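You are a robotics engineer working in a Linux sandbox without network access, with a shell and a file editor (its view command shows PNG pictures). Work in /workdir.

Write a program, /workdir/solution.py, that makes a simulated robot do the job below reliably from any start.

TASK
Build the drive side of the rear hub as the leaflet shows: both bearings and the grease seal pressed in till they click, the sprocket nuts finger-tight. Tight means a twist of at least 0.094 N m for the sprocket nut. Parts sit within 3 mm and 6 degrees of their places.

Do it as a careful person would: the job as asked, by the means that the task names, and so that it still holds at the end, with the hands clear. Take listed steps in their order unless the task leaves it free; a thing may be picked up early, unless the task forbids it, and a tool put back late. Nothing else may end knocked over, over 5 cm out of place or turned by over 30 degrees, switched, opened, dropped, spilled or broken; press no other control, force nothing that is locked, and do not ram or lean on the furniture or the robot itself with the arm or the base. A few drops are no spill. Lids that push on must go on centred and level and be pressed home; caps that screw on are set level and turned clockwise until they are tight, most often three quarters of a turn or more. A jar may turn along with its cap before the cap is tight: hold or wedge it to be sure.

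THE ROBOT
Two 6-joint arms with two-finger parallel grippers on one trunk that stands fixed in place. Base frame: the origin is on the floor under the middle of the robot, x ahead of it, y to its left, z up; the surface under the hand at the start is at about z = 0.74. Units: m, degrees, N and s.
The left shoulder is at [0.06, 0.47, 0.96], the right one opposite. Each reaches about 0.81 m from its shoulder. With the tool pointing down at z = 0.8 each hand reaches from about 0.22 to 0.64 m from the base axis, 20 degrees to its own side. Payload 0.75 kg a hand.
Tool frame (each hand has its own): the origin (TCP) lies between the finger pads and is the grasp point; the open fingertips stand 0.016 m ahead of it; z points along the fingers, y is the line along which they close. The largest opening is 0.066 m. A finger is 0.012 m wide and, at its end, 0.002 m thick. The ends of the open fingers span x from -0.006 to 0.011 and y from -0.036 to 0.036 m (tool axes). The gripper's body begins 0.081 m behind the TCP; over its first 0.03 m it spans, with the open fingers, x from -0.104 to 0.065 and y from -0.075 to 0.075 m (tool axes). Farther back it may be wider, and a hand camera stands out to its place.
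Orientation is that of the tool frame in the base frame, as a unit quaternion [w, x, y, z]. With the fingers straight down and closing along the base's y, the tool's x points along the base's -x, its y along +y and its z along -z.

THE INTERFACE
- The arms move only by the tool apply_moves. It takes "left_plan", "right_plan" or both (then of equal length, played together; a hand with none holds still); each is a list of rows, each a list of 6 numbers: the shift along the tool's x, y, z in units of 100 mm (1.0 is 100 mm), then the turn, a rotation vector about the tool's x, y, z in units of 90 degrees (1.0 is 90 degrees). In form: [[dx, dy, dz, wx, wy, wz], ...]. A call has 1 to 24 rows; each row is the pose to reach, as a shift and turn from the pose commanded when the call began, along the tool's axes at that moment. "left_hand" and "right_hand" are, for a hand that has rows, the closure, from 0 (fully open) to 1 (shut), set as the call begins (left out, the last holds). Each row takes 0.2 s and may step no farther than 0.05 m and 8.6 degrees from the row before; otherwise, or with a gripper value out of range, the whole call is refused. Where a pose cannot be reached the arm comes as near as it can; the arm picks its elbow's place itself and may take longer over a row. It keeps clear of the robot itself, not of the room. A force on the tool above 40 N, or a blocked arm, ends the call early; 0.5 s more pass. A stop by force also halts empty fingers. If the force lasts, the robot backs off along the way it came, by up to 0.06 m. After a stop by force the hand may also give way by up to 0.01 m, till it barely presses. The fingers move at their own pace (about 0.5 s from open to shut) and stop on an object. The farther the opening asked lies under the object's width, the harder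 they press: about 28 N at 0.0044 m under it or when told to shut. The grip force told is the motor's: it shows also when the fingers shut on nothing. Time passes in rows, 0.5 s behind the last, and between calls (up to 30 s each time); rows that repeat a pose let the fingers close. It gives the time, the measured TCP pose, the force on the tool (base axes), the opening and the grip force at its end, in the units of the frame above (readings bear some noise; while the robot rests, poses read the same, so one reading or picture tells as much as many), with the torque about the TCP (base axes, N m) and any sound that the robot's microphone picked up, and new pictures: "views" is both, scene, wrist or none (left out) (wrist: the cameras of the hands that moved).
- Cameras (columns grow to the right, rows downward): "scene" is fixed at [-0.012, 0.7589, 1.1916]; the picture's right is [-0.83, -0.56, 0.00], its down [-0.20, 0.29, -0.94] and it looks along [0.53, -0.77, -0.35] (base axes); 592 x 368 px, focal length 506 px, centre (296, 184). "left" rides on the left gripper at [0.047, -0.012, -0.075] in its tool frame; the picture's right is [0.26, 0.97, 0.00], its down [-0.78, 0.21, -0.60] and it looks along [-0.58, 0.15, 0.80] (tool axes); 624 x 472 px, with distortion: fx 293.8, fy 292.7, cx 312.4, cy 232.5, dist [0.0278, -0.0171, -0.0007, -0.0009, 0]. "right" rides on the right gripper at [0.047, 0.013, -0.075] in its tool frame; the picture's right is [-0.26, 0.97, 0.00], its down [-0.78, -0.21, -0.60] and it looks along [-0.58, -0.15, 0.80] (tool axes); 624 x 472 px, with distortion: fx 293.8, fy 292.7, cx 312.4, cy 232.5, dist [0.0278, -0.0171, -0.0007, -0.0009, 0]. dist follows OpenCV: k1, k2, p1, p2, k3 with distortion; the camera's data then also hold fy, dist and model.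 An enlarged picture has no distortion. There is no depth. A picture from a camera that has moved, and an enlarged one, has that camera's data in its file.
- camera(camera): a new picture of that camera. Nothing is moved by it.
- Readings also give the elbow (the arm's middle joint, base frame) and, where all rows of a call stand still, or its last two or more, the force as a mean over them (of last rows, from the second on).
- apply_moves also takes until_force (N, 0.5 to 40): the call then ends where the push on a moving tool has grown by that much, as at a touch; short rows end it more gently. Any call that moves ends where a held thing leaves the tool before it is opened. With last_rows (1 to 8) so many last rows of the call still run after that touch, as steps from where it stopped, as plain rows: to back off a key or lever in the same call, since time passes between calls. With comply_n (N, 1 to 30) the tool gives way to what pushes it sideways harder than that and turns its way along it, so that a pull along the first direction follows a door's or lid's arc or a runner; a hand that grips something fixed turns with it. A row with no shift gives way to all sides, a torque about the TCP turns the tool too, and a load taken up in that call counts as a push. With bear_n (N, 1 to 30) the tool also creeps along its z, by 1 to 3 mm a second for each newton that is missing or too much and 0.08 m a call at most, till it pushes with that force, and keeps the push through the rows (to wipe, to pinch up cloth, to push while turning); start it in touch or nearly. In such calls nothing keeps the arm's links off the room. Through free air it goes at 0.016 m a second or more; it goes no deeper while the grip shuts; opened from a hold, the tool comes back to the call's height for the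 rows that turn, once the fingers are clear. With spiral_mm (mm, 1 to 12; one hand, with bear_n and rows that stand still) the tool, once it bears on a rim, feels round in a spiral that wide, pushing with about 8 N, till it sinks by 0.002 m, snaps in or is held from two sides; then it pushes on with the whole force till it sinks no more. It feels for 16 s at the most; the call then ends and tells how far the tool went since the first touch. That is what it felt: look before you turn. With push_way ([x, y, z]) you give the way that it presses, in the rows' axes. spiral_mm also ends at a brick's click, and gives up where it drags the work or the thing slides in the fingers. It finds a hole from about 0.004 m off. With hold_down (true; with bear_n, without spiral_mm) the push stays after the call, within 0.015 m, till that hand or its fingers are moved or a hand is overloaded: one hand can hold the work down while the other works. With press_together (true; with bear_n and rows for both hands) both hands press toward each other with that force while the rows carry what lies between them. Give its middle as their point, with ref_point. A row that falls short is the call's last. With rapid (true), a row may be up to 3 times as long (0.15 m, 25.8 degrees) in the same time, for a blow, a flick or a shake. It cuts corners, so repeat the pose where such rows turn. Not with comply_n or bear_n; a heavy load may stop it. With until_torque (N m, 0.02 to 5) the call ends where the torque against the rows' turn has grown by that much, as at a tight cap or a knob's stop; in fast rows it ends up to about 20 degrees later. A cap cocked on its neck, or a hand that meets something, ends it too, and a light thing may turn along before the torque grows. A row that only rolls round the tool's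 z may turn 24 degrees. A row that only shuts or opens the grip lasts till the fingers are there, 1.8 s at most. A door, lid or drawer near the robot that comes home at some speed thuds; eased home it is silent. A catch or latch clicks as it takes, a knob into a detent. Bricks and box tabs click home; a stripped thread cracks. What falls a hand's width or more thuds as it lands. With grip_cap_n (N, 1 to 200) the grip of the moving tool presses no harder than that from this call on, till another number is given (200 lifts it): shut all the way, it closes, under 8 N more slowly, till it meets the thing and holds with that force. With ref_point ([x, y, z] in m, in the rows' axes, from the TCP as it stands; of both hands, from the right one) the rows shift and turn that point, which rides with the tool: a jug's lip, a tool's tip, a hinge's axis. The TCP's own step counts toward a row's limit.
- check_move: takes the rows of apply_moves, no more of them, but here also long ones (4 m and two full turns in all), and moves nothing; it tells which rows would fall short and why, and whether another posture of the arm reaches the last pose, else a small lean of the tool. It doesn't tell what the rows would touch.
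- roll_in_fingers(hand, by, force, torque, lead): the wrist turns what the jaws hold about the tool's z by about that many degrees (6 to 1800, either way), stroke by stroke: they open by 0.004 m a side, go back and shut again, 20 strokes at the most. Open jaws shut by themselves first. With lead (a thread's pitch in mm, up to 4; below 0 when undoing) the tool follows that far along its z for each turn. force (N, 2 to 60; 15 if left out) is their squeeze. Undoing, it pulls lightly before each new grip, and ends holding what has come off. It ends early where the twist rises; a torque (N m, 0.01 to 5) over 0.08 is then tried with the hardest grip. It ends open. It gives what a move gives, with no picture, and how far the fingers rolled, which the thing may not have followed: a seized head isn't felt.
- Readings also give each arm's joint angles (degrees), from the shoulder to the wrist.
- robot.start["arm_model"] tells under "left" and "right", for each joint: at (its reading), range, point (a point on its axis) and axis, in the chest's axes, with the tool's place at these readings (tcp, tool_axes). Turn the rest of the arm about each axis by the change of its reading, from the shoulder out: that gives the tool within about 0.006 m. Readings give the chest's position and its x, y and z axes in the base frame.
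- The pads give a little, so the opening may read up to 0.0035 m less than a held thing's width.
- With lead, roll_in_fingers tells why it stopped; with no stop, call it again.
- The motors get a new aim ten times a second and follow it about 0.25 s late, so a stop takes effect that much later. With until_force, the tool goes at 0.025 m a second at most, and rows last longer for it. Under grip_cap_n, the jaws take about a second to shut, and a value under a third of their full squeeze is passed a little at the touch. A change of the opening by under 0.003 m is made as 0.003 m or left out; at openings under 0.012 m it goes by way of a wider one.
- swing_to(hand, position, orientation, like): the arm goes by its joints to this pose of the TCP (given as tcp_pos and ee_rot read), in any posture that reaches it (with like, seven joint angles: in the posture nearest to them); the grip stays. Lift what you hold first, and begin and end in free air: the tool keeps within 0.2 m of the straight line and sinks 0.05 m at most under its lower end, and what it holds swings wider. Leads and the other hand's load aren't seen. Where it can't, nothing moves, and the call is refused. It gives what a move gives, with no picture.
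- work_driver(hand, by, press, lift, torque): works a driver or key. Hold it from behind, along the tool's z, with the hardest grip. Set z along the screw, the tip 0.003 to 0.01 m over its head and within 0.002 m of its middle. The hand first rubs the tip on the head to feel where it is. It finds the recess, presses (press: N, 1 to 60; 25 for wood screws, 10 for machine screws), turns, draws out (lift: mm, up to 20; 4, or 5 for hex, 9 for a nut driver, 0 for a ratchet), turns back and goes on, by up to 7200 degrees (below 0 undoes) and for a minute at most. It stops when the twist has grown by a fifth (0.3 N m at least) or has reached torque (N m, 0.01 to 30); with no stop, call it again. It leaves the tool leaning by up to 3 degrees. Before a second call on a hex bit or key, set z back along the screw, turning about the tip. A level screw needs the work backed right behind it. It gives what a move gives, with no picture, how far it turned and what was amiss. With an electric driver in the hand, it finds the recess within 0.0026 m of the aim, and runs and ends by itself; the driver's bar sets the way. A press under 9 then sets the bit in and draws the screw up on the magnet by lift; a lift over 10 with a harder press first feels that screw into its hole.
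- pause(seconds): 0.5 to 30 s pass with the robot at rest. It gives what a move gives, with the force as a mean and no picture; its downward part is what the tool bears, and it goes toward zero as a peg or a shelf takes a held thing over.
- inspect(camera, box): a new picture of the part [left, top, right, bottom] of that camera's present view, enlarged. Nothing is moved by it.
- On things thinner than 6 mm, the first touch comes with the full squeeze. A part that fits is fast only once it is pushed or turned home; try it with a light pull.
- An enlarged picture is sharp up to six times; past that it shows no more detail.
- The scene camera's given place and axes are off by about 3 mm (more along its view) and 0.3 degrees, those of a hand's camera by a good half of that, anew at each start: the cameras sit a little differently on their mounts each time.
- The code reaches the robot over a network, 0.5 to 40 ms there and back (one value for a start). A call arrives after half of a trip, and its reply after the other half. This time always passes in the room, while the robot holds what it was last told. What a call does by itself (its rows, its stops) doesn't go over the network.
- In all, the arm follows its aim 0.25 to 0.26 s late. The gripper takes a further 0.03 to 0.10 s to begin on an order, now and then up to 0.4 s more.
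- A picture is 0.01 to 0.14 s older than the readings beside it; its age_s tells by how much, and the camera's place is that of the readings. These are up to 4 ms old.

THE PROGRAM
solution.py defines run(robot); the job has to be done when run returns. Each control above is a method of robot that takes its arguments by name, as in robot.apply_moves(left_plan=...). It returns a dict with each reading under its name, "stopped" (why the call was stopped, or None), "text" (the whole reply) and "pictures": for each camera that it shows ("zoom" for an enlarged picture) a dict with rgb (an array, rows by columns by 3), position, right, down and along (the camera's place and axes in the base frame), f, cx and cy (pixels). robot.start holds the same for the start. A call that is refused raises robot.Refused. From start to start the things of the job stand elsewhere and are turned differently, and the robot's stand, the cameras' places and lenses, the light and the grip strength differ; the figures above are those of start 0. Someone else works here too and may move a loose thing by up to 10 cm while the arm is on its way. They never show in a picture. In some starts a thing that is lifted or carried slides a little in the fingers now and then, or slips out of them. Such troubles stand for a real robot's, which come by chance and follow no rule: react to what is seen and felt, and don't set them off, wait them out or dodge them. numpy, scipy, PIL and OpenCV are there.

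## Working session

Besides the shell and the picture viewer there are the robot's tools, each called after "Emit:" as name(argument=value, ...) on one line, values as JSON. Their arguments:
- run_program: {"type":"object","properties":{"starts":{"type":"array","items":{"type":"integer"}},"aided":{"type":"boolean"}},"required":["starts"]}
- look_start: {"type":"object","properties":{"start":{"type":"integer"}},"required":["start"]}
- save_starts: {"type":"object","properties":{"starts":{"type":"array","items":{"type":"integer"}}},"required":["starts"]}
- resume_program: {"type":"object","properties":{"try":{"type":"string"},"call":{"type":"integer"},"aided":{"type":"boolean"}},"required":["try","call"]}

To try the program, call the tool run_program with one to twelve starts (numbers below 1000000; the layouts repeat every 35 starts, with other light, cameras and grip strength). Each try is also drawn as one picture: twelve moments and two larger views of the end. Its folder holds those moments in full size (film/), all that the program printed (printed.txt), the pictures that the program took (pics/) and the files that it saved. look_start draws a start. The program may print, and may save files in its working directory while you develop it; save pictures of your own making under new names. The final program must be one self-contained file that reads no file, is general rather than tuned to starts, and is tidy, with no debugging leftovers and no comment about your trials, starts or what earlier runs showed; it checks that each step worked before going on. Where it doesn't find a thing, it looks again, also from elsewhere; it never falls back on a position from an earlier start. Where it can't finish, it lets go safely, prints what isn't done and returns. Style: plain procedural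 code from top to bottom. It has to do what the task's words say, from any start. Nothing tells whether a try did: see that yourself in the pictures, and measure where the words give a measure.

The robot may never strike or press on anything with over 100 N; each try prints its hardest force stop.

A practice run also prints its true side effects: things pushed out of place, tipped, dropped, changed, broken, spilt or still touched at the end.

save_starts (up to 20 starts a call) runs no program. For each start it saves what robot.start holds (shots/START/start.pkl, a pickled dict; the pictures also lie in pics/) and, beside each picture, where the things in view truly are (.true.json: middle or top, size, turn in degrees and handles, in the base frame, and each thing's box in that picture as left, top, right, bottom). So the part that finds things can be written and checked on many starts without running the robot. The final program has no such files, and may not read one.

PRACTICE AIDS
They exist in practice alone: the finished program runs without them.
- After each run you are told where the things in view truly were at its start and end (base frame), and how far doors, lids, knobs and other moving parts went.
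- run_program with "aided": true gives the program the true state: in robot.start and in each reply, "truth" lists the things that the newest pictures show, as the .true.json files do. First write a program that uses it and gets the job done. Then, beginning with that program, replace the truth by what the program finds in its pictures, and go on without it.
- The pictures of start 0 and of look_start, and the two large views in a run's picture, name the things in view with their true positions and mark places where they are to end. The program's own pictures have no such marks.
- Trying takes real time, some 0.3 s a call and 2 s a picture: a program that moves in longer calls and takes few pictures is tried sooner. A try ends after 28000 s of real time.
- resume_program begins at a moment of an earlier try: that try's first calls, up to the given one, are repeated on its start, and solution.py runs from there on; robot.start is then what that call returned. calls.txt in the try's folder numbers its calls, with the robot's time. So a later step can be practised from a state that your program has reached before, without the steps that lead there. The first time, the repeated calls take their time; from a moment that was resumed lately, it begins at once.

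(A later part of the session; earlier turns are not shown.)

View /workdir/pics/m.png

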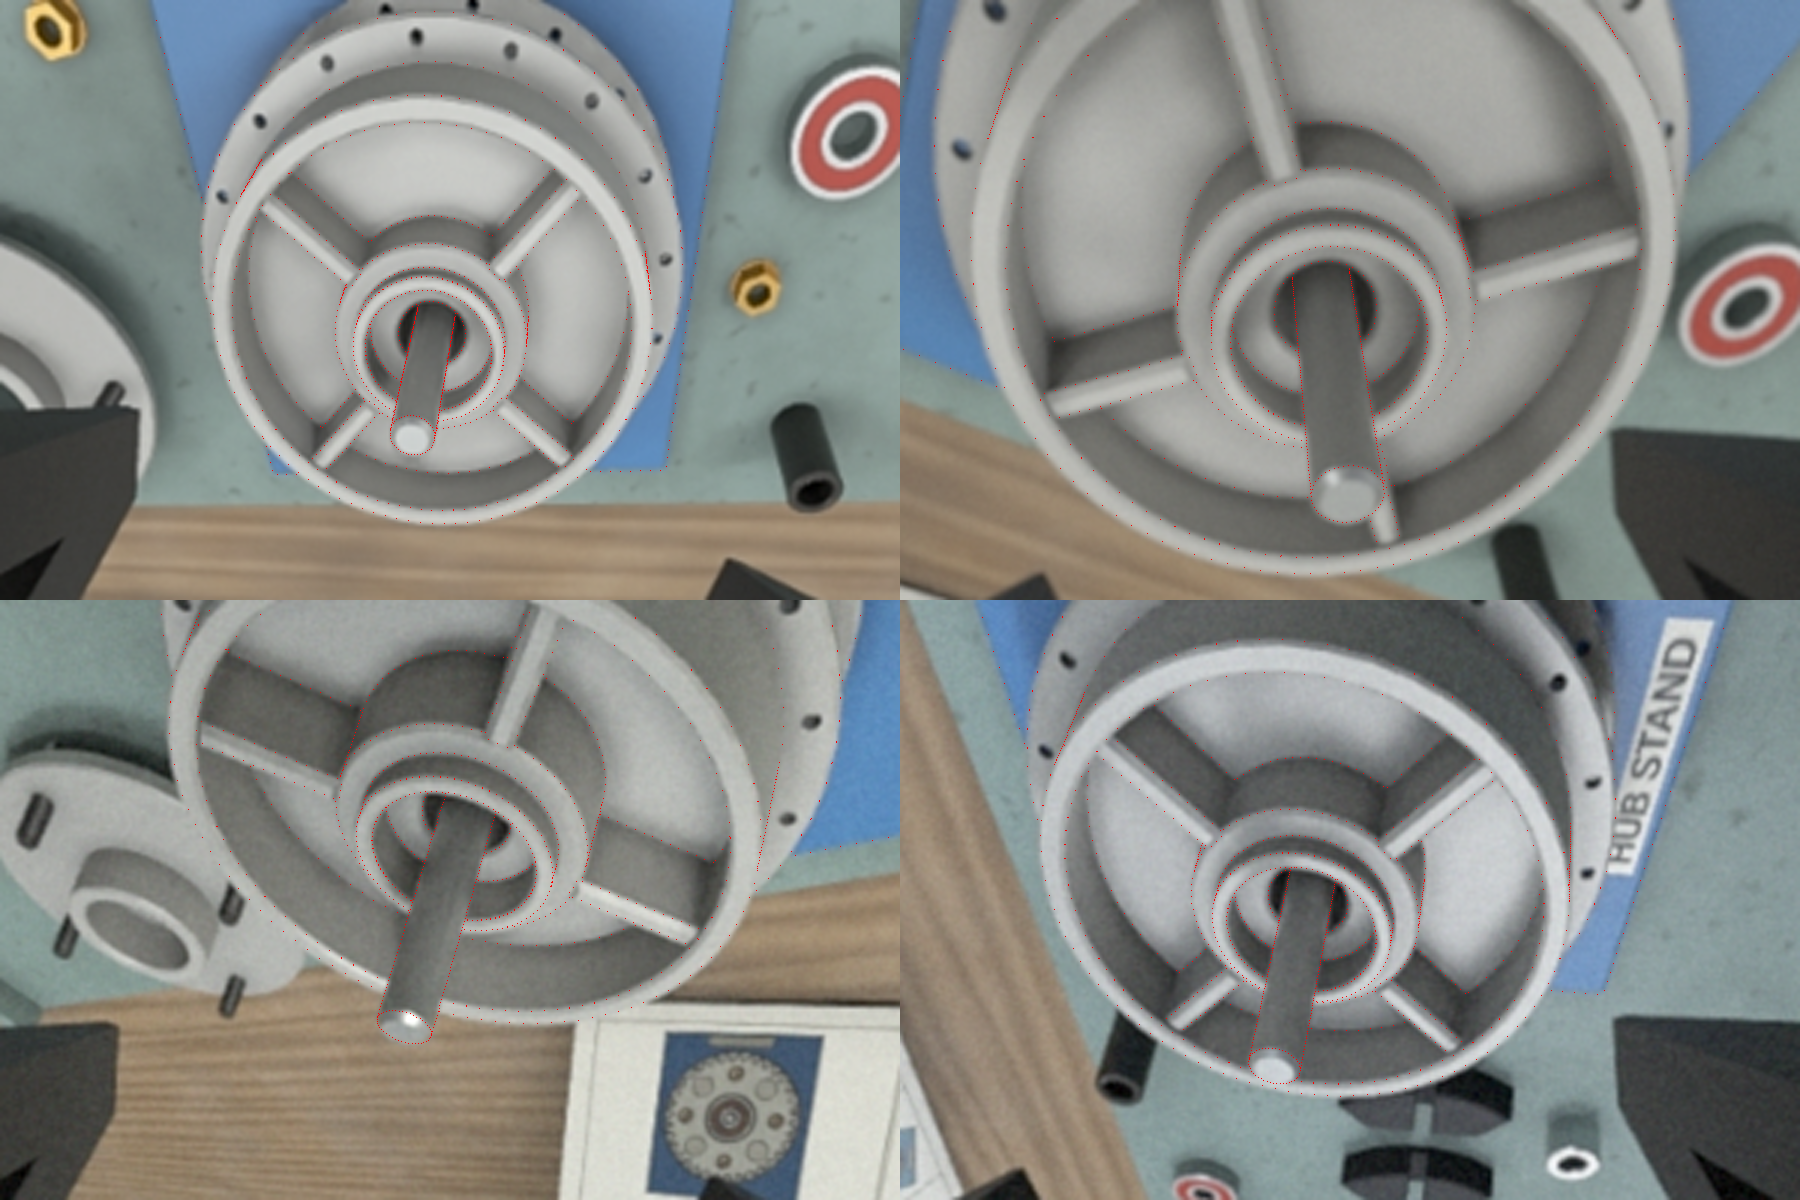

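```bash
cd /workdir; ls; wc -l src/* dev/*.py; ls runs
```

```text
dev
pics
runs
shots
solution.py
src
start0
tools_view.py
   79 src/10_geometry.py
  119 src/20_shapes.py
   21 src/30_hand_shape.py
  179 src/40_vision.py
   44 dev/ba.py
   19 dev/cam.py
   26 dev/dv.py
   52 dev/explib.py
   11 dev/hubmodel.py
   26 dev/kin.py
   17 dev/prof.py
  593 total
002_start0
003_start0
004_start7
005_start0
005_start2
005_start5
005_start7
006_start0
007_start0
008_start14
008_start16
```

```bash
cd /workdir; cat src/10_geometry.py src/20_shapes.py src/30_hand_shape.py
```

```text
import itertools
import math
from types import SimpleNamespace

import cv2
import numpy as np
from scipy.spatial.transform import Rotation

MM = 0.001
DEG = math.pi / 180
UP = np.array([0.0, 0.0, 1.0])


# ---------------------------------------------------------------- poses (4 x 4 matrices)

def unit(v):
    v = np.asarray(v, float)
    return v / (np.linalg.norm(v, axis=-1, keepdims=True) + 1e-12)


def turn(vector):
    return cv2.Rodrigues(np.array(vector, float))[0]


def turn_vector(rotation):
    return Rotation.from_matrix(rotation).as_rotvec()


def pose_of(position=(0, 0, 0), rotation=None):
    pose = np.eye(4)
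    pose[:3, 3] = position
    if rotation is not None:
        pose[:3, :3] = rotation
    return pose


def inverse(pose):
    return pose_of(-pose[:3, :3].T @ pose[:3, 3], pose[:3, :3].T)


def carry(pose, points):
    return np.asarray(points) @ pose[:3, :3].T + pose[:3, 3]


def shifted(pose, shift):
    return pose_of(pose[:3, 3] + shift, pose[:3, :3])


def nudged(pose, step):
    """The pose shifted by step[:3] and turned about its own origin by step[3:], in outer axes."""
    return pose_of(pose[:3, 3] + step[:3], turn(step[3:]) @ pose[:3, :3])


def step_between(start, end):
    return np.r_[end[:3, 3] - start[:3, 3], turn_vector(end[:3, :3] @ start[:3, :3].T)]


def turn_onto(a, b):
    """The smallest rotation that takes direction a to direction b."""
    axis = np.cross(a, b)
    if np.linalg.norm(axis) < 1e-9:
        axis = np.cross(a, [0.6, 0.8, 0.1])
    return turn(unit(axis) * angle_between(a, b))


def angle_between(a, b):
    return math.atan2(np.linalg.norm(np.cross(a, b)), float(np.dot(a, b)))


def wrapped(angle, period=2 * math.pi):
    return (angle + period / 2) % period - period / 2


def heading(angle):
    return np.array([math.cos(angle), math.sin(angle), 0.0])


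def bearing_of(vector):
    return math.atan2(vector[1], vector[0])


# ---------------------------------------------------------------- solids, given in millimetres

def lathe(profile, x=0.0, y=0.0, paint="grey"):
    """A solid of revolution; the (radius, height) corners run counter-clockwise."""
    corners = np.array(profile, float) * MM
    ahead = np.roll(corners, -1, 0)
    normals = unit((ahead - corners)[:, ::-1] * [1, -1])
    centre = np.array([x, y, 0.0]) * MM
    points, tangents, outward = [], [], []
    for (radius, height), normal in zip(corners, unit(normals + np.roll(normals, 1, 0))):
        if radius > 0:
            angles = np.linspace(0, 2 * math.pi, 48 if radius < 15 * MM else 96, endpoint=False)
            radial = np.c_[np.cos(angles), np.sin(angles), 0 * angles]
            points.append(centre + radius * radial + height * UP)
            tangents.append(np.cross(UP, radial))
            outward.append(normal[0] * radial + normal[1] * UP)
    return SimpleNamespace(round=True, corners=corners, ahead=ahead, normals=normals, centre=centre, paint=paint,
                           points=np.vstack(points), tangents=np.vstack(tangents), outward=np.vstack(outward))


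def prism(outline, bottom, top, paint="grey", spacing=2.0):
    """An upright prism; the (x, y) corners run counter-clockwise."""
    corners = np.array(outline, float) * MM
    ahead = np.roll(corners, -1, 0)
    normals = unit((ahead - corners)[:, ::-1] * [1, -1])
    bottom, top = bottom * MM, top * MM
    lines = []
    for a, b, normal, before in zip(corners, ahead, normals, np.roll(normals, 1, 0)):
        lines.append((np.r_[a, top], np.r_[b, top], np.r_[normal, 1]))
        lines.append((np.r_[a, bottom], np.r_[b, bottom], np.r_[normal, 0.5]))
        if normal @ before < 0.8:
            lines.append((np.r_[a, bottom], np.r_[a, top], np.r_[normal + before, 0]))
    points, tangents, outward = line_samples(lines, spacing * MM)
    return SimpleNamespace(round=False, corners=corners, ahead=ahead, normals=normals, bottom=bottom, top=top,
                           paint=paint, points=points, tangents=tangents, outward=outward)


def line_samples(lines, spacing):
    points, tangents, outward = [np.zeros((0, 3))], [np.zeros((0, 3))], [np.zeros((0, 3))]
    for a, b, normal in lines:
        count = max(1, round(float(np.linalg.norm(b - a)) / spacing))
        points.append(a + (np.arange(count)[:, None] + 0.5) / count * (b - a))
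        tangents.append(np.tile(unit(b - a), (count, 1)))
        outward.append(np.tile(unit(normal), (count, 1)))
    return np.vstack(points), np.vstack(tangents), np.vstack(outward)


def ring_profile(inner, outer, bottom, top, inner_chamfer, outer_chamfer):
    a, b = inner_chamfer, outer_chamfer
    return [(inner + a, bottom), (outer - b, bottom), (outer, bottom + b), (outer, top - b), (outer - b, top),
            (inner + a, top), (inner, top - a), (inner, bottom + a)]


def rectangle(x0, x1, y0, y1, angle=0.0):
    return np.array([(x0, y0), (x1, y0), (x1, y1), (x0, y1)]) @ turn(UP * angle)[:2, :2].T


def flank_lines(solid, eye):
    """Where the walls of a solid of revolution turn away from an eye."""
    eye = eye - solid.centre
    distance, towards = math.hypot(eye[0], eye[1]) + 1e-9, bearing_of(eye)
    lines = []
    for a, b, (n_r, n_z) in zip(solid.corners, solid.ahead, solid.normals):
        if abs(n_r) > 0.5 and a[0] > 0 and abs(b[1] - a[1]) > 2.5 * MM:
            cosine = (a[0] - n_z / n_r * (eye[2] - a[1])) / distance
            if n_r > 0 and abs(cosine) < 1:
                for side in (-1, 1):
                    radial = heading(towards + side * math.acos(cosine))
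                    lines.append((solid.centre + a[0] * radial + a[1] * UP, solid.centre + b[0] * radial + b[1] * UP,
                                  n_r * radial + n_z * UP))
    return lines


def first_hit(solid, starts, ways):
    """For each ray start + t * way the least t > 0 at which it meets the solid's skin, or infinity."""
    a, b = solid.corners, solid.ahead
    z0, dz = starts[:, 2:], ways[:, 2:] + 1e-12
    with np.errstate(divide="ignore", invalid="ignore"):
        if solid.round:
            flat, way = starts[:, :2] - solid.centre[:2], ways[:, :2]
            pp, pw, ww = ((u * v).sum(1, keepdims=True) for u, v in ((flat, flat), (flat, way), (way, way)))
            level = np.abs(b[:, 1] - a[:, 1]) < 1e-9
            t = (a[level, 1] - z0) / dz
            radius = np.sqrt(pp + 2 * pw * t + ww * t * t)
            hits = [np.where((radius - a[level, 0]) * (radius - b[level, 0]) <= 0, t, np.inf)]
            wall = ~level & (a[:, 0] + b[:, 0] > 0)
            a, b = a[wall], b[wall]
            slope = (b[:, 0] - a[:, 0]) / (b[:, 1] - a[:, 1])
            r0, dr = a[:, 0] + slope * (z0 - a[:, 1]), slope * dz
            qa, qb, qc = ww - dr * dr, pw - r0 * dr, pp - r0 * r0
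            root = np.sqrt(qb * qb - qa * qc)
            for t in ((-qb - root) / qa, (-qb + root) / qa):
                height = z0 + t * dz
                hits.append(np.where((height - a[:, 1]) * (height - b[:, 1]) <= 0, t, np.inf))
        else:
            side = b - a
            dx, dy = a[:, 0] - starts[:, :1], a[:, 1] - starts[:, 1:2]
            cross = ways[:, :1] * side[:, 1] - ways[:, 1:2] * side[:, 0]
            t = (dx * side[:, 1] - dy * side[:, 0]) / cross
            along = (dx * ways[:, 1:2] - dy * ways[:, :1]) / cross
            crossing = (along >= 0) & (along < 1)
            height = z0 + t * dz
            hits = [np.where(crossing & (height >= solid.bottom) & (height <= solid.top), t, np.inf)]
            for level in (solid.bottom, solid.top):
                cap = (level - z0) / dz
                hits.append(np.where((crossing & (t > cap)).sum(1, keepdims=True) % 2 == 1, cap, np.inf))
        hits = np.hstack(hits)
        return np.where(hits > 0, hits, np.inf).min(1)


def hidden_by(solids, points, eye):
    """Which points an eye cannot see for these solids (all in the solids' frame)."""
    hidden = np.zeros(len(points), bool)
    for solid in solids:
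        rest = np.flatnonzero(~hidden)
        hidden[rest] = first_hit(solid, points[rest], eye - points[rest]) < 1
    return hidden


# Cross-sections of a finger in the tool's frame: z, least x, most x, inner y, outer y (from the finger's tip).
FINGER = np.array([(16, -3.5, 8.5, 0, 2), (0, -8, 12, 1, 8.5), (-20, -14.5, 16, 3, 16.5), (-36, -20, 20, 4.5, 23),
                   (-43, -23, 26, 5.2, 25), (-52, -25, 28, 6, 26), (-72, -22, 22, 4, 25)]) * MM


def finger_sections(gap):
    """The corners of those cross-sections, by finger, section and corner."""
    return np.array([[[(x, side * (gap / 2 + y), z) for x in (x0, x1) for y in (y0, y1)]
                      for z, x0, x1, y0, y1 in FINGER] for side in (-1, 1)])


def mask_fingers(view, tool, gap):
    view.blind = np.zeros(view.rgb.shape[:2], np.uint8) if view.blind is None else view.blind
    margin = 2 * round(view.focal[0] * 0.008) + 1
    for finger in pixels_of(view, carry(tool, finger_sections(gap))):
        for near, far in zip(finger, finger[1:]):
            hull = cv2.convexHull(np.round(np.clip(np.vstack([near, far]), -9000, 9000)).astype(np.int32))
            cv2.fillConvexPoly(view.blind, hull, 1)
            cv2.polylines(view.blind, [hull], True, 1, margin)
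```

```bash
cd /workdir; cat src/40_vision.py
```

```text
# ---------------------------------------------------------------- pictures and the fitting of outlines

def view_of(picture):
    """A picture with its optics; `pose` is the camera's (x right, y down, z along) in the base frame."""
    axes = Rotation.from_matrix(np.array([picture["right"], picture["down"], picture["along"]]).T).as_matrix()
    rgb = np.asarray(picture["rgb"])
    return SimpleNamespace(rgb=rgb, tone=np.sqrt(rgb.astype(np.float32) / 255 + 0.01), fields={}, blind=None,
                           pose=pose_of(picture["position"], axes), size=np.array(rgb.shape[1::-1]),
                           focal=np.array([picture["f"], picture.get("fy", picture["f"])], float),
                           centre=np.array([picture["cx"], picture["cy"]], float) - PIXEL_MIDDLE,
                           lens=np.array(picture.get("dist", np.zeros(5)), float))


PIXEL_MIDDLE = 0.5


def pixels_of(view, points):
    """Pixels of points in the base frame; those behind the camera land far outside of the picture."""
    local = (np.asarray(points) - view.pose[:3, 3]) @ view.pose[:3, :3]
    flat = np.clip(local[..., :2] / np.maximum(local[..., 2:], 1e-4), -50, 50)
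    if view.lens.any():
        k1, k2, p1, p2 = view.lens[:4]
        x, y = flat[..., :1], flat[..., 1:]
        rr = np.minimum(x * x + y * y, 2.5)
        flat = flat * (1 + k1 * rr + k2 * rr * rr) + np.concatenate(
            [2 * p1 * x * y + p2 * (rr + 2 * x * x), p1 * (rr + 2 * y * y) + 2 * p2 * x * y], -1)
    return flat * view.focal + view.centre


def rays_of(view, pixels):
    flat = (np.asarray(pixels, float).reshape(-1, 2) - view.centre) / view.focal
    if view.lens.any():
        flat = cv2.undistortPoints(flat[:, None], np.eye(3), view.lens)[:, 0]
    return unit(np.c_[flat, np.ones(len(flat))]) @ view.pose[:3, :3].T


def on_level(view, pixels, height):
    rays = rays_of(view, pixels)
    return view.pose[:3, 3] + rays * (height - view.pose[2, 3]) / np.minimum(rays[:, 2:], -1e-3)


def sample(image, pixels):
    pixels = np.asarray(pixels, np.float32)
    flat = pixels.reshape(-1, 2)
    padded = np.vstack([flat, np.zeros((-len(flat) % 512 + 512, 2), np.float32)]).reshape(-1, 512, 2)
    values = cv2.remap(image, padded, None, cv2.INTER_LINEAR, borderMode=cv2.BORDER_REPLICATE)
    return values.reshape((-1,) + image.shape[2:])[:len(flat)].reshape(pixels.shape[:-1] + image.shape[2:])


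def in_sight(view, pixels):
    inside = np.all((pixels > 3) & (pixels < view.size - 4), -1)
    if view.blind is not None:
        at = np.clip(pixels, 0, view.size - 1).astype(int)
        inside &= view.blind[at[..., 1], at[..., 0]] == 0
    return inside


def edge_field(view, blur):
    """Per pixel the direction of the edge there as a doubled angle, of a length near 1 on clear edges."""
    if blur not in view.fields:
        smooth = cv2.GaussianBlur(view.tone, (0, 0), 0.8)
        gx, gy = (cv2.Sobel(smooth, cv2.CV_32F, *order, scale=1 / 8) for order in ((1, 0), (0, 1)))
        power = (gx * gx + gy * gy).mean(2)
        floor = max(12 * float(np.quantile(power[::4, ::4], 0.3)), 0.006 ** 2)
        field = np.dstack([(gx * gx - gy * gy).mean(2), (2 * gx * gy).mean(2)]) / (power + floor)[..., None]
        view.fields[blur] = cv2.GaussianBlur(field, (0, 0), blur) if blur else field
    return view.fields[blur]


def outline(view, solids, pose, screens=(), most=700):
    """Points (in the body's frame) and directions of the edges of a body that a view should show."""
    eye = carry(inverse(pose), view.pose[:3, 3])
    flanks = line_samples([line for solid in solids if solid.round for line in flank_lines(solid, eye)], 0.8 * MM)
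    points, tangents, outward = (np.vstack([getattr(solid, name) for solid in solids] + [extra])
                                 for name, extra in zip(("points", "tangents", "outward"), flanks))
    keep = np.flatnonzero(in_sight(view, pixels_of(view, carry(pose, points))))
    keep = keep[np.linspace(0, len(keep) - 1, min(len(keep), 3 * most)).astype(int)]
    probes = points + 0.15 * MM * outward
    keep = keep[~hidden_by(solids, probes[keep], eye)]
    for others, their_pose in screens:
        relative = inverse(their_pose) @ pose
        keep = keep[~hidden_by(others, carry(relative, probes[keep]), carry(relative, eye))]
    return points[keep], tangents[keep]


def drawn(view, points, tangents, pose):
    """Pixels of outline points and the unit normals to the outline there."""
    pixels = pixels_of(view, carry(pose, points))
    along = unit(pixels_of(view, carry(pose, points + 0.05 * MM * tangents)) - pixels)
    return pixels, along[:, ::-1] * [1, -1]


def agreement(view, pixels, normals, blur=0):
    """Per outline point, how well the picture has an edge of that direction there (-1 to 1)."""
    doubled = np.stack([normals[..., 0] ** 2 - normals[..., 1] ** 2, 2 * normals[..., 0] * normals[..., 1]], -1)
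    return (sample(edge_field(view, blur), pixels) * doubled).sum(-1) * in_sight(view, pixels)


def best_shift(view, pixels, normals, reach):
    """The shift in the picture, up to `reach` pixels, that lays an outline best on the edges."""
    every = max(1, len(pixels) // 250)
    pixels, normals = pixels[::every], normals[::every]
    stride = max(1.0, reach / 16)
    steps = np.arange(-reach, reach + 0.1, stride)
    shifts = np.stack(np.meshgrid(steps, steps), -1).reshape(-1, 2)
    scores = agreement(view, pixels + shifts[:, None], normals, 1 if stride < 2 else 2).mean(1)
    return shifts[scores.argmax()]


def edges_across(view, pixels, normals, reach):
    """Offsets along each normal of the picture's edges within `reach` pixels, and their weights."""
    offsets = np.arange(-reach - 2, reach + 2.1, 0.5)
    line = pixels[:, None] + offsets[:, None] * normals[:, None]
    side = normals[:, None, ::-1] * [1, -1]
    tones = sum(sample(view.tone, line + k * side) for k in (-1, 0, 1)) / 3
    slope = np.linalg.norm(tones[:, 3:] - tones[:, :-3] + tones[:, 2:-1] - tones[:, 1:-2], axis=2)
    before, here, after = slope[:, :-2], slope[:, 1:-1], slope[:, 2:]
    where = offsets[2:-3] + 0.25 + 0.25 * (after - before) / np.maximum(2 * here - before - after, 1e-9)
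    peak = (here > before) & (here >= after)
    where = np.where(peak, where, 0)
    clarity = agreement(view, pixels[:, None] + where[..., None] * normals[:, None], normals[:, None])
    return where, peak * np.clip(clarity, 0, 1) ** 2 * np.minimum(here / 0.12, 1) ** 0.5


def pixel_slopes(view, points, normals, origin):
    """How far outline points move along their normals per shift and turn (about origin) of the body."""
    base = pixels_of(view, points)
    slopes = np.stack([((pixels_of(view, points + 1e-5 * axis) - base) * normals).sum(1) / 1e-5
                       for axis in np.eye(3)], 1)
    return np.c_[slopes, np.cross(points - origin, slopes)]


def firmness(shift, tilt, axes=None):
    """The information matrix of a pose known to these standard deviations (along the given axes)."""
    axes = np.eye(3) if axes is None else axes
    both = np.kron(np.eye(2), axes)
    return both @ np.diag(1 / np.r_[np.ones(3) * shift, np.ones(3) * tilt] ** 2) @ both.T


def fit(views, solids, pose, firm, screens=(), search=0, reaches=(7, 4, 3), expected=None):
    """Lay a body's outline on the edges of the views, held to the expected pose with the information `firm`.
    The result has the pose, the share of the outline that met an edge, its count and its information."""
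    expected = pose if expected is None else expected
    result = SimpleNamespace(pose=pose, share=0.0, count=0, firm=np.zeros((6, 6)))
    if search:
        view = views[0]
        pixels, normals = drawn(view, *outline(view, solids, pose, screens), pose)
        if len(pixels) < 12:
            return result
        shift = best_shift(view, pixels, normals, search)
        points = carry(pose, outline(view, solids, pose, screens)[0])
        slopes = pixel_slopes(view, points, normals, pose[:3, 3])
        pose = nudged(pose, np.linalg.solve(slopes.T @ slopes + 0.05 * firm, slopes.T @ (normals @ shift)))
    for reach in reaches:
        slopes, where, weight = [], [], []
        for view in views:
            points, tangents = outline(view, solids, pose, screens)
            if len(points):
                pixels, normals = drawn(view, points, tangents, pose)
                slopes.append(pixel_slopes(view, carry(pose, points), normals, pose[:3, 3]))
                for store, values in zip((where, weight), edges_across(view, pixels, normals, reach)):
                    store.append(values)
        if sum(map(len, slopes)) < 12:
            return result
        slopes, where, weight = np.vstack(slopes), np.vstack(where), np.vstack(weight)
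        trust = min(1.0, 60 / len(slopes))
        step, pull = np.zeros(6), step_between(pose, expected)
        for width in np.geomspace(reach / 2.2, max(0.7, reach / 6), 8):
            miss = where - (slopes @ step)[:, None]
            vote = weight * np.exp(-0.5 * (miss / width) ** 2)
            vote /= vote.sum(1, keepdims=True) + 0.15
            seen = slopes.T * vote.sum(1) @ slopes * trust / width ** 2
            step = np.linalg.solve(seen + firm, slopes.T @ (vote * where).sum(1) * trust / width ** 2 + firm @ pull)
        pose = nudged(pose, step)
        met = (weight * (np.abs(where - (slopes @ step)[:, None]) < 1.3)).max(1) > 0.1
        result = SimpleNamespace(pose=pose, share=float(met.mean()), count=len(met), firm=seen)
    return result
```

```bash
cd /workdir; cat dev/explib.py dev/kin.py dev/dv.py dev/hubmodel.py dev/hubD.json dev/ba.py; cat solution.py
```

```text
import numpy as np, pickle, time, os
from scipy.spatial.transform import Rotation as Rot
from PIL import Image
np.set_printoptions(precision=4, suppress=True, linewidth=200)
class G: pass
g=G(); g.log=[]; g.n=0
def init(robot):
    g.robot=robot; g.last=robot.start; g.log=[]
def pose(hand,r=None):
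    r=r or g.last
    q=r[hand+'_ee_rot']; T=np.eye(4); T[:3,:3]=Rot.from_quat([q[1],q[2],q[3],q[0]]).as_matrix(); T[:3,3]=r[hand+'_tcp_pos']; return T
def down(yaw=0,pitch=0,roll=0):
    return Rot.from_euler('z',yaw,degrees=True).as_matrix()@Rot.from_euler('y',pitch,degrees=True).as_matrix()@Rot.from_euler('x',roll,degrees=True).as_matrix()@np.diag([-1.,1,-1])
def mk(p,R):
    T=np.eye(4); T[:3,:3]=R; T[:3,3]=p; return T
def call(name,**k):
    t=time.time()
    r=getattr(g.robot,name)(**k)
    if 'left_tcp_pos' in r: g.last=r
    g.log.append((name,k,{a:b for a,b in r.items() if a!='pictures'},time.time()-t))
    return r
def rel(hand,D,step=0.04,astep=8,hold=1,**k):
    d=D[:3,3]; w=Rot.from_matrix(D[:3,:3]).as_rotvec(degrees=True)
    n=int(max(1,np.ceil(np.linalg.norm(d)/step),np.ceil(np.linalg.norm(w)/astep)))
    if n+hold>24:
        m=int(np.ceil(n/(24-hold)))
        D1=mk(d/m,Rot.from_rotvec(w/m,degrees=True).as_matrix())
        rel(hand,D1,step,astep,0,**k)
        return rel(hand,np.linalg.inv(D1)@D,step,astep,hold,**k)
    rows=[list(map(float,np.r_[d*10,w/90]*min(1,(i+1)/n))) for i in range(n+hold)]
    k.setdefault('views','none')
    return call('apply_moves',**{hand+'_plan':rows},**k)
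def goto(hand,T,**k):
    return rel(hand,np.linalg.inv(pose(hand))@T,**k)
def grip(hand,c,n=2,**k):
    k.setdefault('views','none')
    return call('apply_moves',**{hand+'_plan':[[0]*6]*n,hand+'_hand':c},**k)
def snap(cam,name,box=None):
    r=call('camera',camera=cam) if box is None else call('inspect',camera=cam,box=[int(b) for b in box])
    p=r['pictures'][cam if box is None else 'zoom']
    Image.fromarray(p['rgb']).save(name+'.png')
    pickle.dump({'pic':{k:v for k,v in p.items() if k!='rgb'},'state':{a:b for a,b in g.last.items() if a!='pictures'},'truth':r.get('truth')},open(name+'.pkl','wb'))
    return p
def show(hand,tag=''):
    r=g.last; T=pose(hand)
    print(tag,hand,'t',r['time_s'],'p',T[:3,3],'z',T[:3,2],'F',r[hand+'_wrist_force'],'M',r[hand+'_wrist_torque'],'gap',r[hand+'_finger_gap'],r[hand+'_gripper_force'],'q',r[hand+'_joint angles'],'stop',r['stopped'])
def done():
    pickle.dump(g.log,open('log.pkl','wb'))
def quat(R):
    q=Rot.from_matrix(R).as_quat(); return [float(q[3]),*map(float,q[:3])]
def swing(hand,C):
    return call('swing_to',hand=hand,position=[float(v) for v in C[:3,3]],orientation=quat(C[:3,:3]))
import numpy as np
from scipy.spatial.transform import Rotation as Rot
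J=[0,1,3,4,5,6]
class Arm:
    def __init__(s,m,chest=np.array([0,0,0.96])):
        s.at=np.array(m['at'])[J]; s.pt=np.array(m['point'])[J]+chest; s.ax=np.array(m['axis'])[J]; s.ax/=np.linalg.norm(s.ax,axis=1)[:,None]
        s.T0=np.eye(4); s.T0[:3,:3]=Rot.from_matrix(np.array(m['tool_axes']).T).as_matrix(); s.T0[:3,3]=np.array(m['tcp'])+chest
    def fk(s,q,jac=False):
        T=np.eye(4); P=[];A=[]
        for i in range(6):
            P.append(T[:3,:3]@s.pt[i]+T[:3,3]); A.append(T[:3,:3]@s.ax[i])
            E=np.eye(4); E[:3,:3]=Rot.from_rotvec(s.ax[i]*np.radians(q[i]-s.at[i])).as_matrix(); E[:3,3]=s.pt[i]-E[:3,:3]@s.pt[i]
            T=T@E
        T=T@s.T0
        if jac:
            A=np.array(A);P=np.array(P)
            return T,np.c_[np.cross(A,T[:3,3]-P),A].T,P,A
        return T
    def ik(s,T,q):
        q=np.array(q,float)
        for _ in range(50):
            F,Jm,_,_=s.fk(q,True)
            e=np.r_[T[:3,3]-F[:3,3],Rot.from_matrix(T[:3,:3]@F[:3,:3].T).as_rotvec()]
            if np.abs(e).max()<1e-7: break
            d=np.linalg.solve(Jm.T@Jm+1e-7*np.eye(6),Jm.T@e); d*=min(1,0.3/np.abs(d).max()); q+=np.degrees(d)
        return q
"""dev helpers: load the src modules into one namespace, draw overlays"""
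import sys, glob, pickle, os, time, json
sys.path.insert(0,'/workdir'); sys.path.insert(0,'/workdir/dev')
from PIL import Image
from tools_view import mont
for _f in sorted(glob.glob('/workdir/src/*.py')):
    exec(compile(open(_f).read(),_f,'exec'),globals())
np.set_printoptions(precision=4, suppress=True, linewidth=200, legacy='1.25')
def loadv(path):
    d=pickle.load(open(path+'.pkl','rb')); p=dict(d['pic']); p['rgb']=np.array(Image.open(path+'.png').convert('RGB'))
    v=view_of(p); v.state=d['state']; v.truth=d.get('truth'); return v
def overlay(view,items,scale=1,crop=None,gamma=0.8):
    im=(255*(view.rgb/255.)**gamma).astype(np.uint8)
    o=np.zeros(2)
    if crop is not None:
        x0,y0,x1,y1=[int(c) for c in crop]; im=cv2.getRectSubPix(im,(x1-x0,y1-y0),((x0+x1-1)/2,(y0+y1-1)/2)); o=np.array([x0,y0])
    im=cv2.resize(im,None,fx=scale,fy=scale,interpolation=cv2.INTER_CUBIC)
    cols=[(255,0,0),(0,255,0),(0,255,255),(255,0,255),(255,255,0)]
    for k,it in enumerate(items):
        pts,tan=outline(view,it[0],it[1],it[2] if len(it)>2 else (),most=3000)
        for u in pixels_of(view,carry(it[1],pts)):
            x,y=(u-o+0.5)*scale-0.5
            if 0<=x<im.shape[1]-1 and 0<=y<im.shape[0]-1: im[int(round(y)),int(round(x))]=cols[k%5]
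    return im
def tcp_of(state,hand):
    q=state[hand+'_ee_rot']; return pose_of(state[hand+'_tcp_pos'],Rotation.from_quat([q[1],q[2],q[3],q[0]]).as_matrix())
from dv import *
D0=dict(sp_top=128,sp_r=6,sp_c=1.3,b_top=85.7,b_in=18.7,b_out=23.3,c=0.8,seat=73.7,bore=10.5,st_z=80,st_r=28.8,floor=60,rim_in=59.3,rim_out=64.7,rim_top=83.5,
  f1_top=55.5,f1_bot=53,f_r=75,neck=62,f2_top=22,f2_bot=19,rib_w=2.5,rib_top=79,px0=-102.5,px1=87.5,py=88,p_top=8)
def hubm(d):
    d=SimpleNamespace(**d); c=d.c
    S=[lathe([(0,60),(d.sp_r,60),(d.sp_r,d.sp_top-d.sp_c),(d.sp_r-d.sp_c,d.sp_top),(0,d.sp_top)]),
       lathe([(d.bore,d.f2_bot),(d.f_r,d.f2_bot),(d.f_r,d.f2_top),(d.neck,d.f2_top),(d.neck,d.f1_bot),(d.f_r,d.f1_bot),(d.f_r,d.f1_top),(d.rim_out,d.f1_top),(d.rim_out,d.rim_top-c),(d.rim_out-c,d.rim_top),
       (d.rim_in+c,d.rim_top),(d.rim_in,d.rim_top-c),(d.rim_in,d.floor),(d.st_r,d.floor),(d.st_r,d.st_z),(d.b_out,d.st_z),(d.b_out,d.b_top-c),(d.b_out-c,d.b_top),(d.b_in+c,d.b_top),(d.b_in,d.b_top-c),(d.b_in,d.seat),(d.bore,d.seat)])]
    S+=[prism(rectangle(28,60,-d.rib_w,d.rib_w,(45+90*k)*DEG),d.floor,d.rib_top,spacing=2.3) for k in range(4)]
    S+=[prism(rectangle(d.px0,d.px1,-d.py,d.py),0,d.p_top,spacing=4.1)]
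    return S
{"sp_top": 128.653, "sp_r": 6.007, "sp_c": 0.0, "b_top": 85.925, "b_in": 18.885, "b_out": 22.498, "c": -0.033, "seat": 74.524, "bore": 10.26, "st_z": 79.964, "st_r": 28.913, "floor": 61.568, "rim_in": 59.047, "rim_out": 64.7, "rim_top": 83.5, "f1_top": 56.5, "f1_bot": 56.273, "f_r": 75.077, "neck": 62.571, "f2_top": 22.606, "f2_bot": 22.572, "rib_w": 2.996, "rib_top": 80.198, "px0": -95.089, "px1": 94.912, "py": 84.968, "p_top": 10.54}from dv import *
def allpts(S,eye):
    P=[s.points for s in S]; T=[s.tangents for s in S]; O=[s.outward for s in S]
    for s in S:
        if s.round:
            for a,b,n in flank_lines(s,eye):
                f=(np.arange(16)[:,None]+.5)/16; P.append(a+f*(b-a)); T.append(np.tile(unit(b-a),(16,1))); O.append(np.tile(n,(16,1)))
    return np.vstack(P),np.vstack(T),np.vstack(O)
def bundle(model,D,free,obs,iters=4,width=(1.5,1.0,0.8,0.7,0.7,0.7),intr=False,prior=3.0):
    """obs: list of SimpleNamespace(view,pose,firm,screens,expected,[cam])"""
    D=dict(D); cams=sorted({o.cam for o in obs}) if intr else []; n=len(free)+4*len(cams)
    for it in range(iters):
        w=width[min(it,len(width)-1)]
        S=model(D); Sd=[model({**D,k:D[k]+0.002}) for k in free]
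        H=np.eye(n)/prior**2; g=np.zeros(n); st=[]; sh=[]
        for o in obs:
            v=o.view; eye=carry(inverse(o.pose),v.pose[:3,3]); P,T,O=allpts(S,eye)
            k=np.flatnonzero(in_sight(v,pixels_of(v,carry(o.pose,P)))); pr=P+0.15*MM*O
            k=k[~hidden_by(S,pr[k],eye)]
            for oth,tp in getattr(o,'screens',()):
                rel=inverse(tp)@o.pose; k=k[~hidden_by(oth,carry(rel,pr[k]),carry(rel,eye))]
            px,nr=drawn(v,P[k],T[k],o.pose); A=pixel_slopes(v,carry(o.pose,P[k]),nr,o.pose[:3,3])
            B=np.zeros((len(k),n))
            for j,s in enumerate(Sd):
                Pj=allpts(s,eye)[0]
                if len(Pj)==len(P): B[:,j]=((pixels_of(v,carry(o.pose,Pj[k]))-px)*nr).sum(1)/0.002
            if intr:
                j=len(free)+4*cams.index(o.cam); c=px-v.centre
                B[:,j]=(c*nr).sum(1)/100; B[:,j+1:j+3]=nr; B[:,j+3]=(c*nr).sum(1)*((c/v.focal)**2).sum(1)/100
            where,wt=edges_across(v,px,nr,int(3*w+1)); vote=wt*np.exp(-.5*(where/w)**2); vote/=vote.sum(1,keepdims=True)+0.15
            W=vote.sum(1); y=(vote*where).sum(1); sh.append(np.sqrt((vote*where**2).sum()/W.sum()))
            Aa=A.T*W@A+o.firm; Ab=A.T*W@B; ga=A.T@y+o.firm@step_between(o.pose,o.expected); Ai=np.linalg.inv(Aa)
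            H+=B.T*W@B-Ab.T@Ai@Ab; g+=B.T@y-Ab.T@Ai@ga; st.append((Ai,Ab,ga))
        x=np.linalg.solve(H,g)
        for o,(Ai,Ab,ga) in zip(obs,st): o.pose=nudged(o.pose,Ai@(ga-Ab@x))
        for j,k in enumerate(free): D[k]=round(float(D[k]+x[j]),3)
        if intr:
            for o in obs:
                j=len(free)+4*cams.index(o.cam); o.view.focal=o.view.focal*(1+x[j]/100); o.view.centre=o.view.centre+x[j+1:j+3]; o.view.lens=o.view.lens+[x[j+3]/100,0,0,0,0]
    print('rms',np.mean(sh).round(3)); sd=np.sqrt(np.diag(np.linalg.inv(H)))
    print(', '.join(f'{k}={D[k]:.2f}' for j,k in enumerate(free)))
    for c in cams:
        v=[o for o in obs if o.cam==c][0].view; print(c,v.focal,v.centre,v.lens[:2])
    return D
import sys; sys.path.insert(0,'/workdir/dev')
from explib import *
from cam import *
def run(robot):
    init(robot)
    rng=np.random.default_rng(1)
    ring=[t for t in robot.start['truth'] if t['name']=='sealing ring'][0]['centre']
    hub=np.array([ring[0]-0.0675,ring[1]-0.3,0.83])
    pickle.dump({k:v for k,v in robot.start.items() if k!='pictures'},open('start.pkl','wb'))
    goto('left',mk([0.2,0.35,1.15],down(0)))
    goto('right',mk([0.2,-0.35,1.15],down(0)))
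    for hand,sy in (('left',0.47),('right',-0.47)):
        S=np.array([0.06,sy,0.96]); az0=np.degrees(np.arctan2(hub[1]-sy,hub[0]-0.06))
        n=0
        while n<22:
            R=down(az0+rng.uniform(-50,50),-rng.uniform(0,50))@Rot.from_euler('z',rng.uniform(-70,70),degrees=True).as_matrix()
            p=hub-R[:,2]*rng.uniform(0.09,0.2)+R[:,0]*rng.uniform(-0.01,0.03)
            if np.linalg.norm(p-0.2*R[:,2]-S)>0.595 or p[2]<0.92: continue
            goto(hand,mk(p,R),hold=2); snap(hand,f'{hand}{n:02d}'); n+=1
        goto(hand,mk([0.2,sy*0.75,1.15],down(0)))
    done()
```

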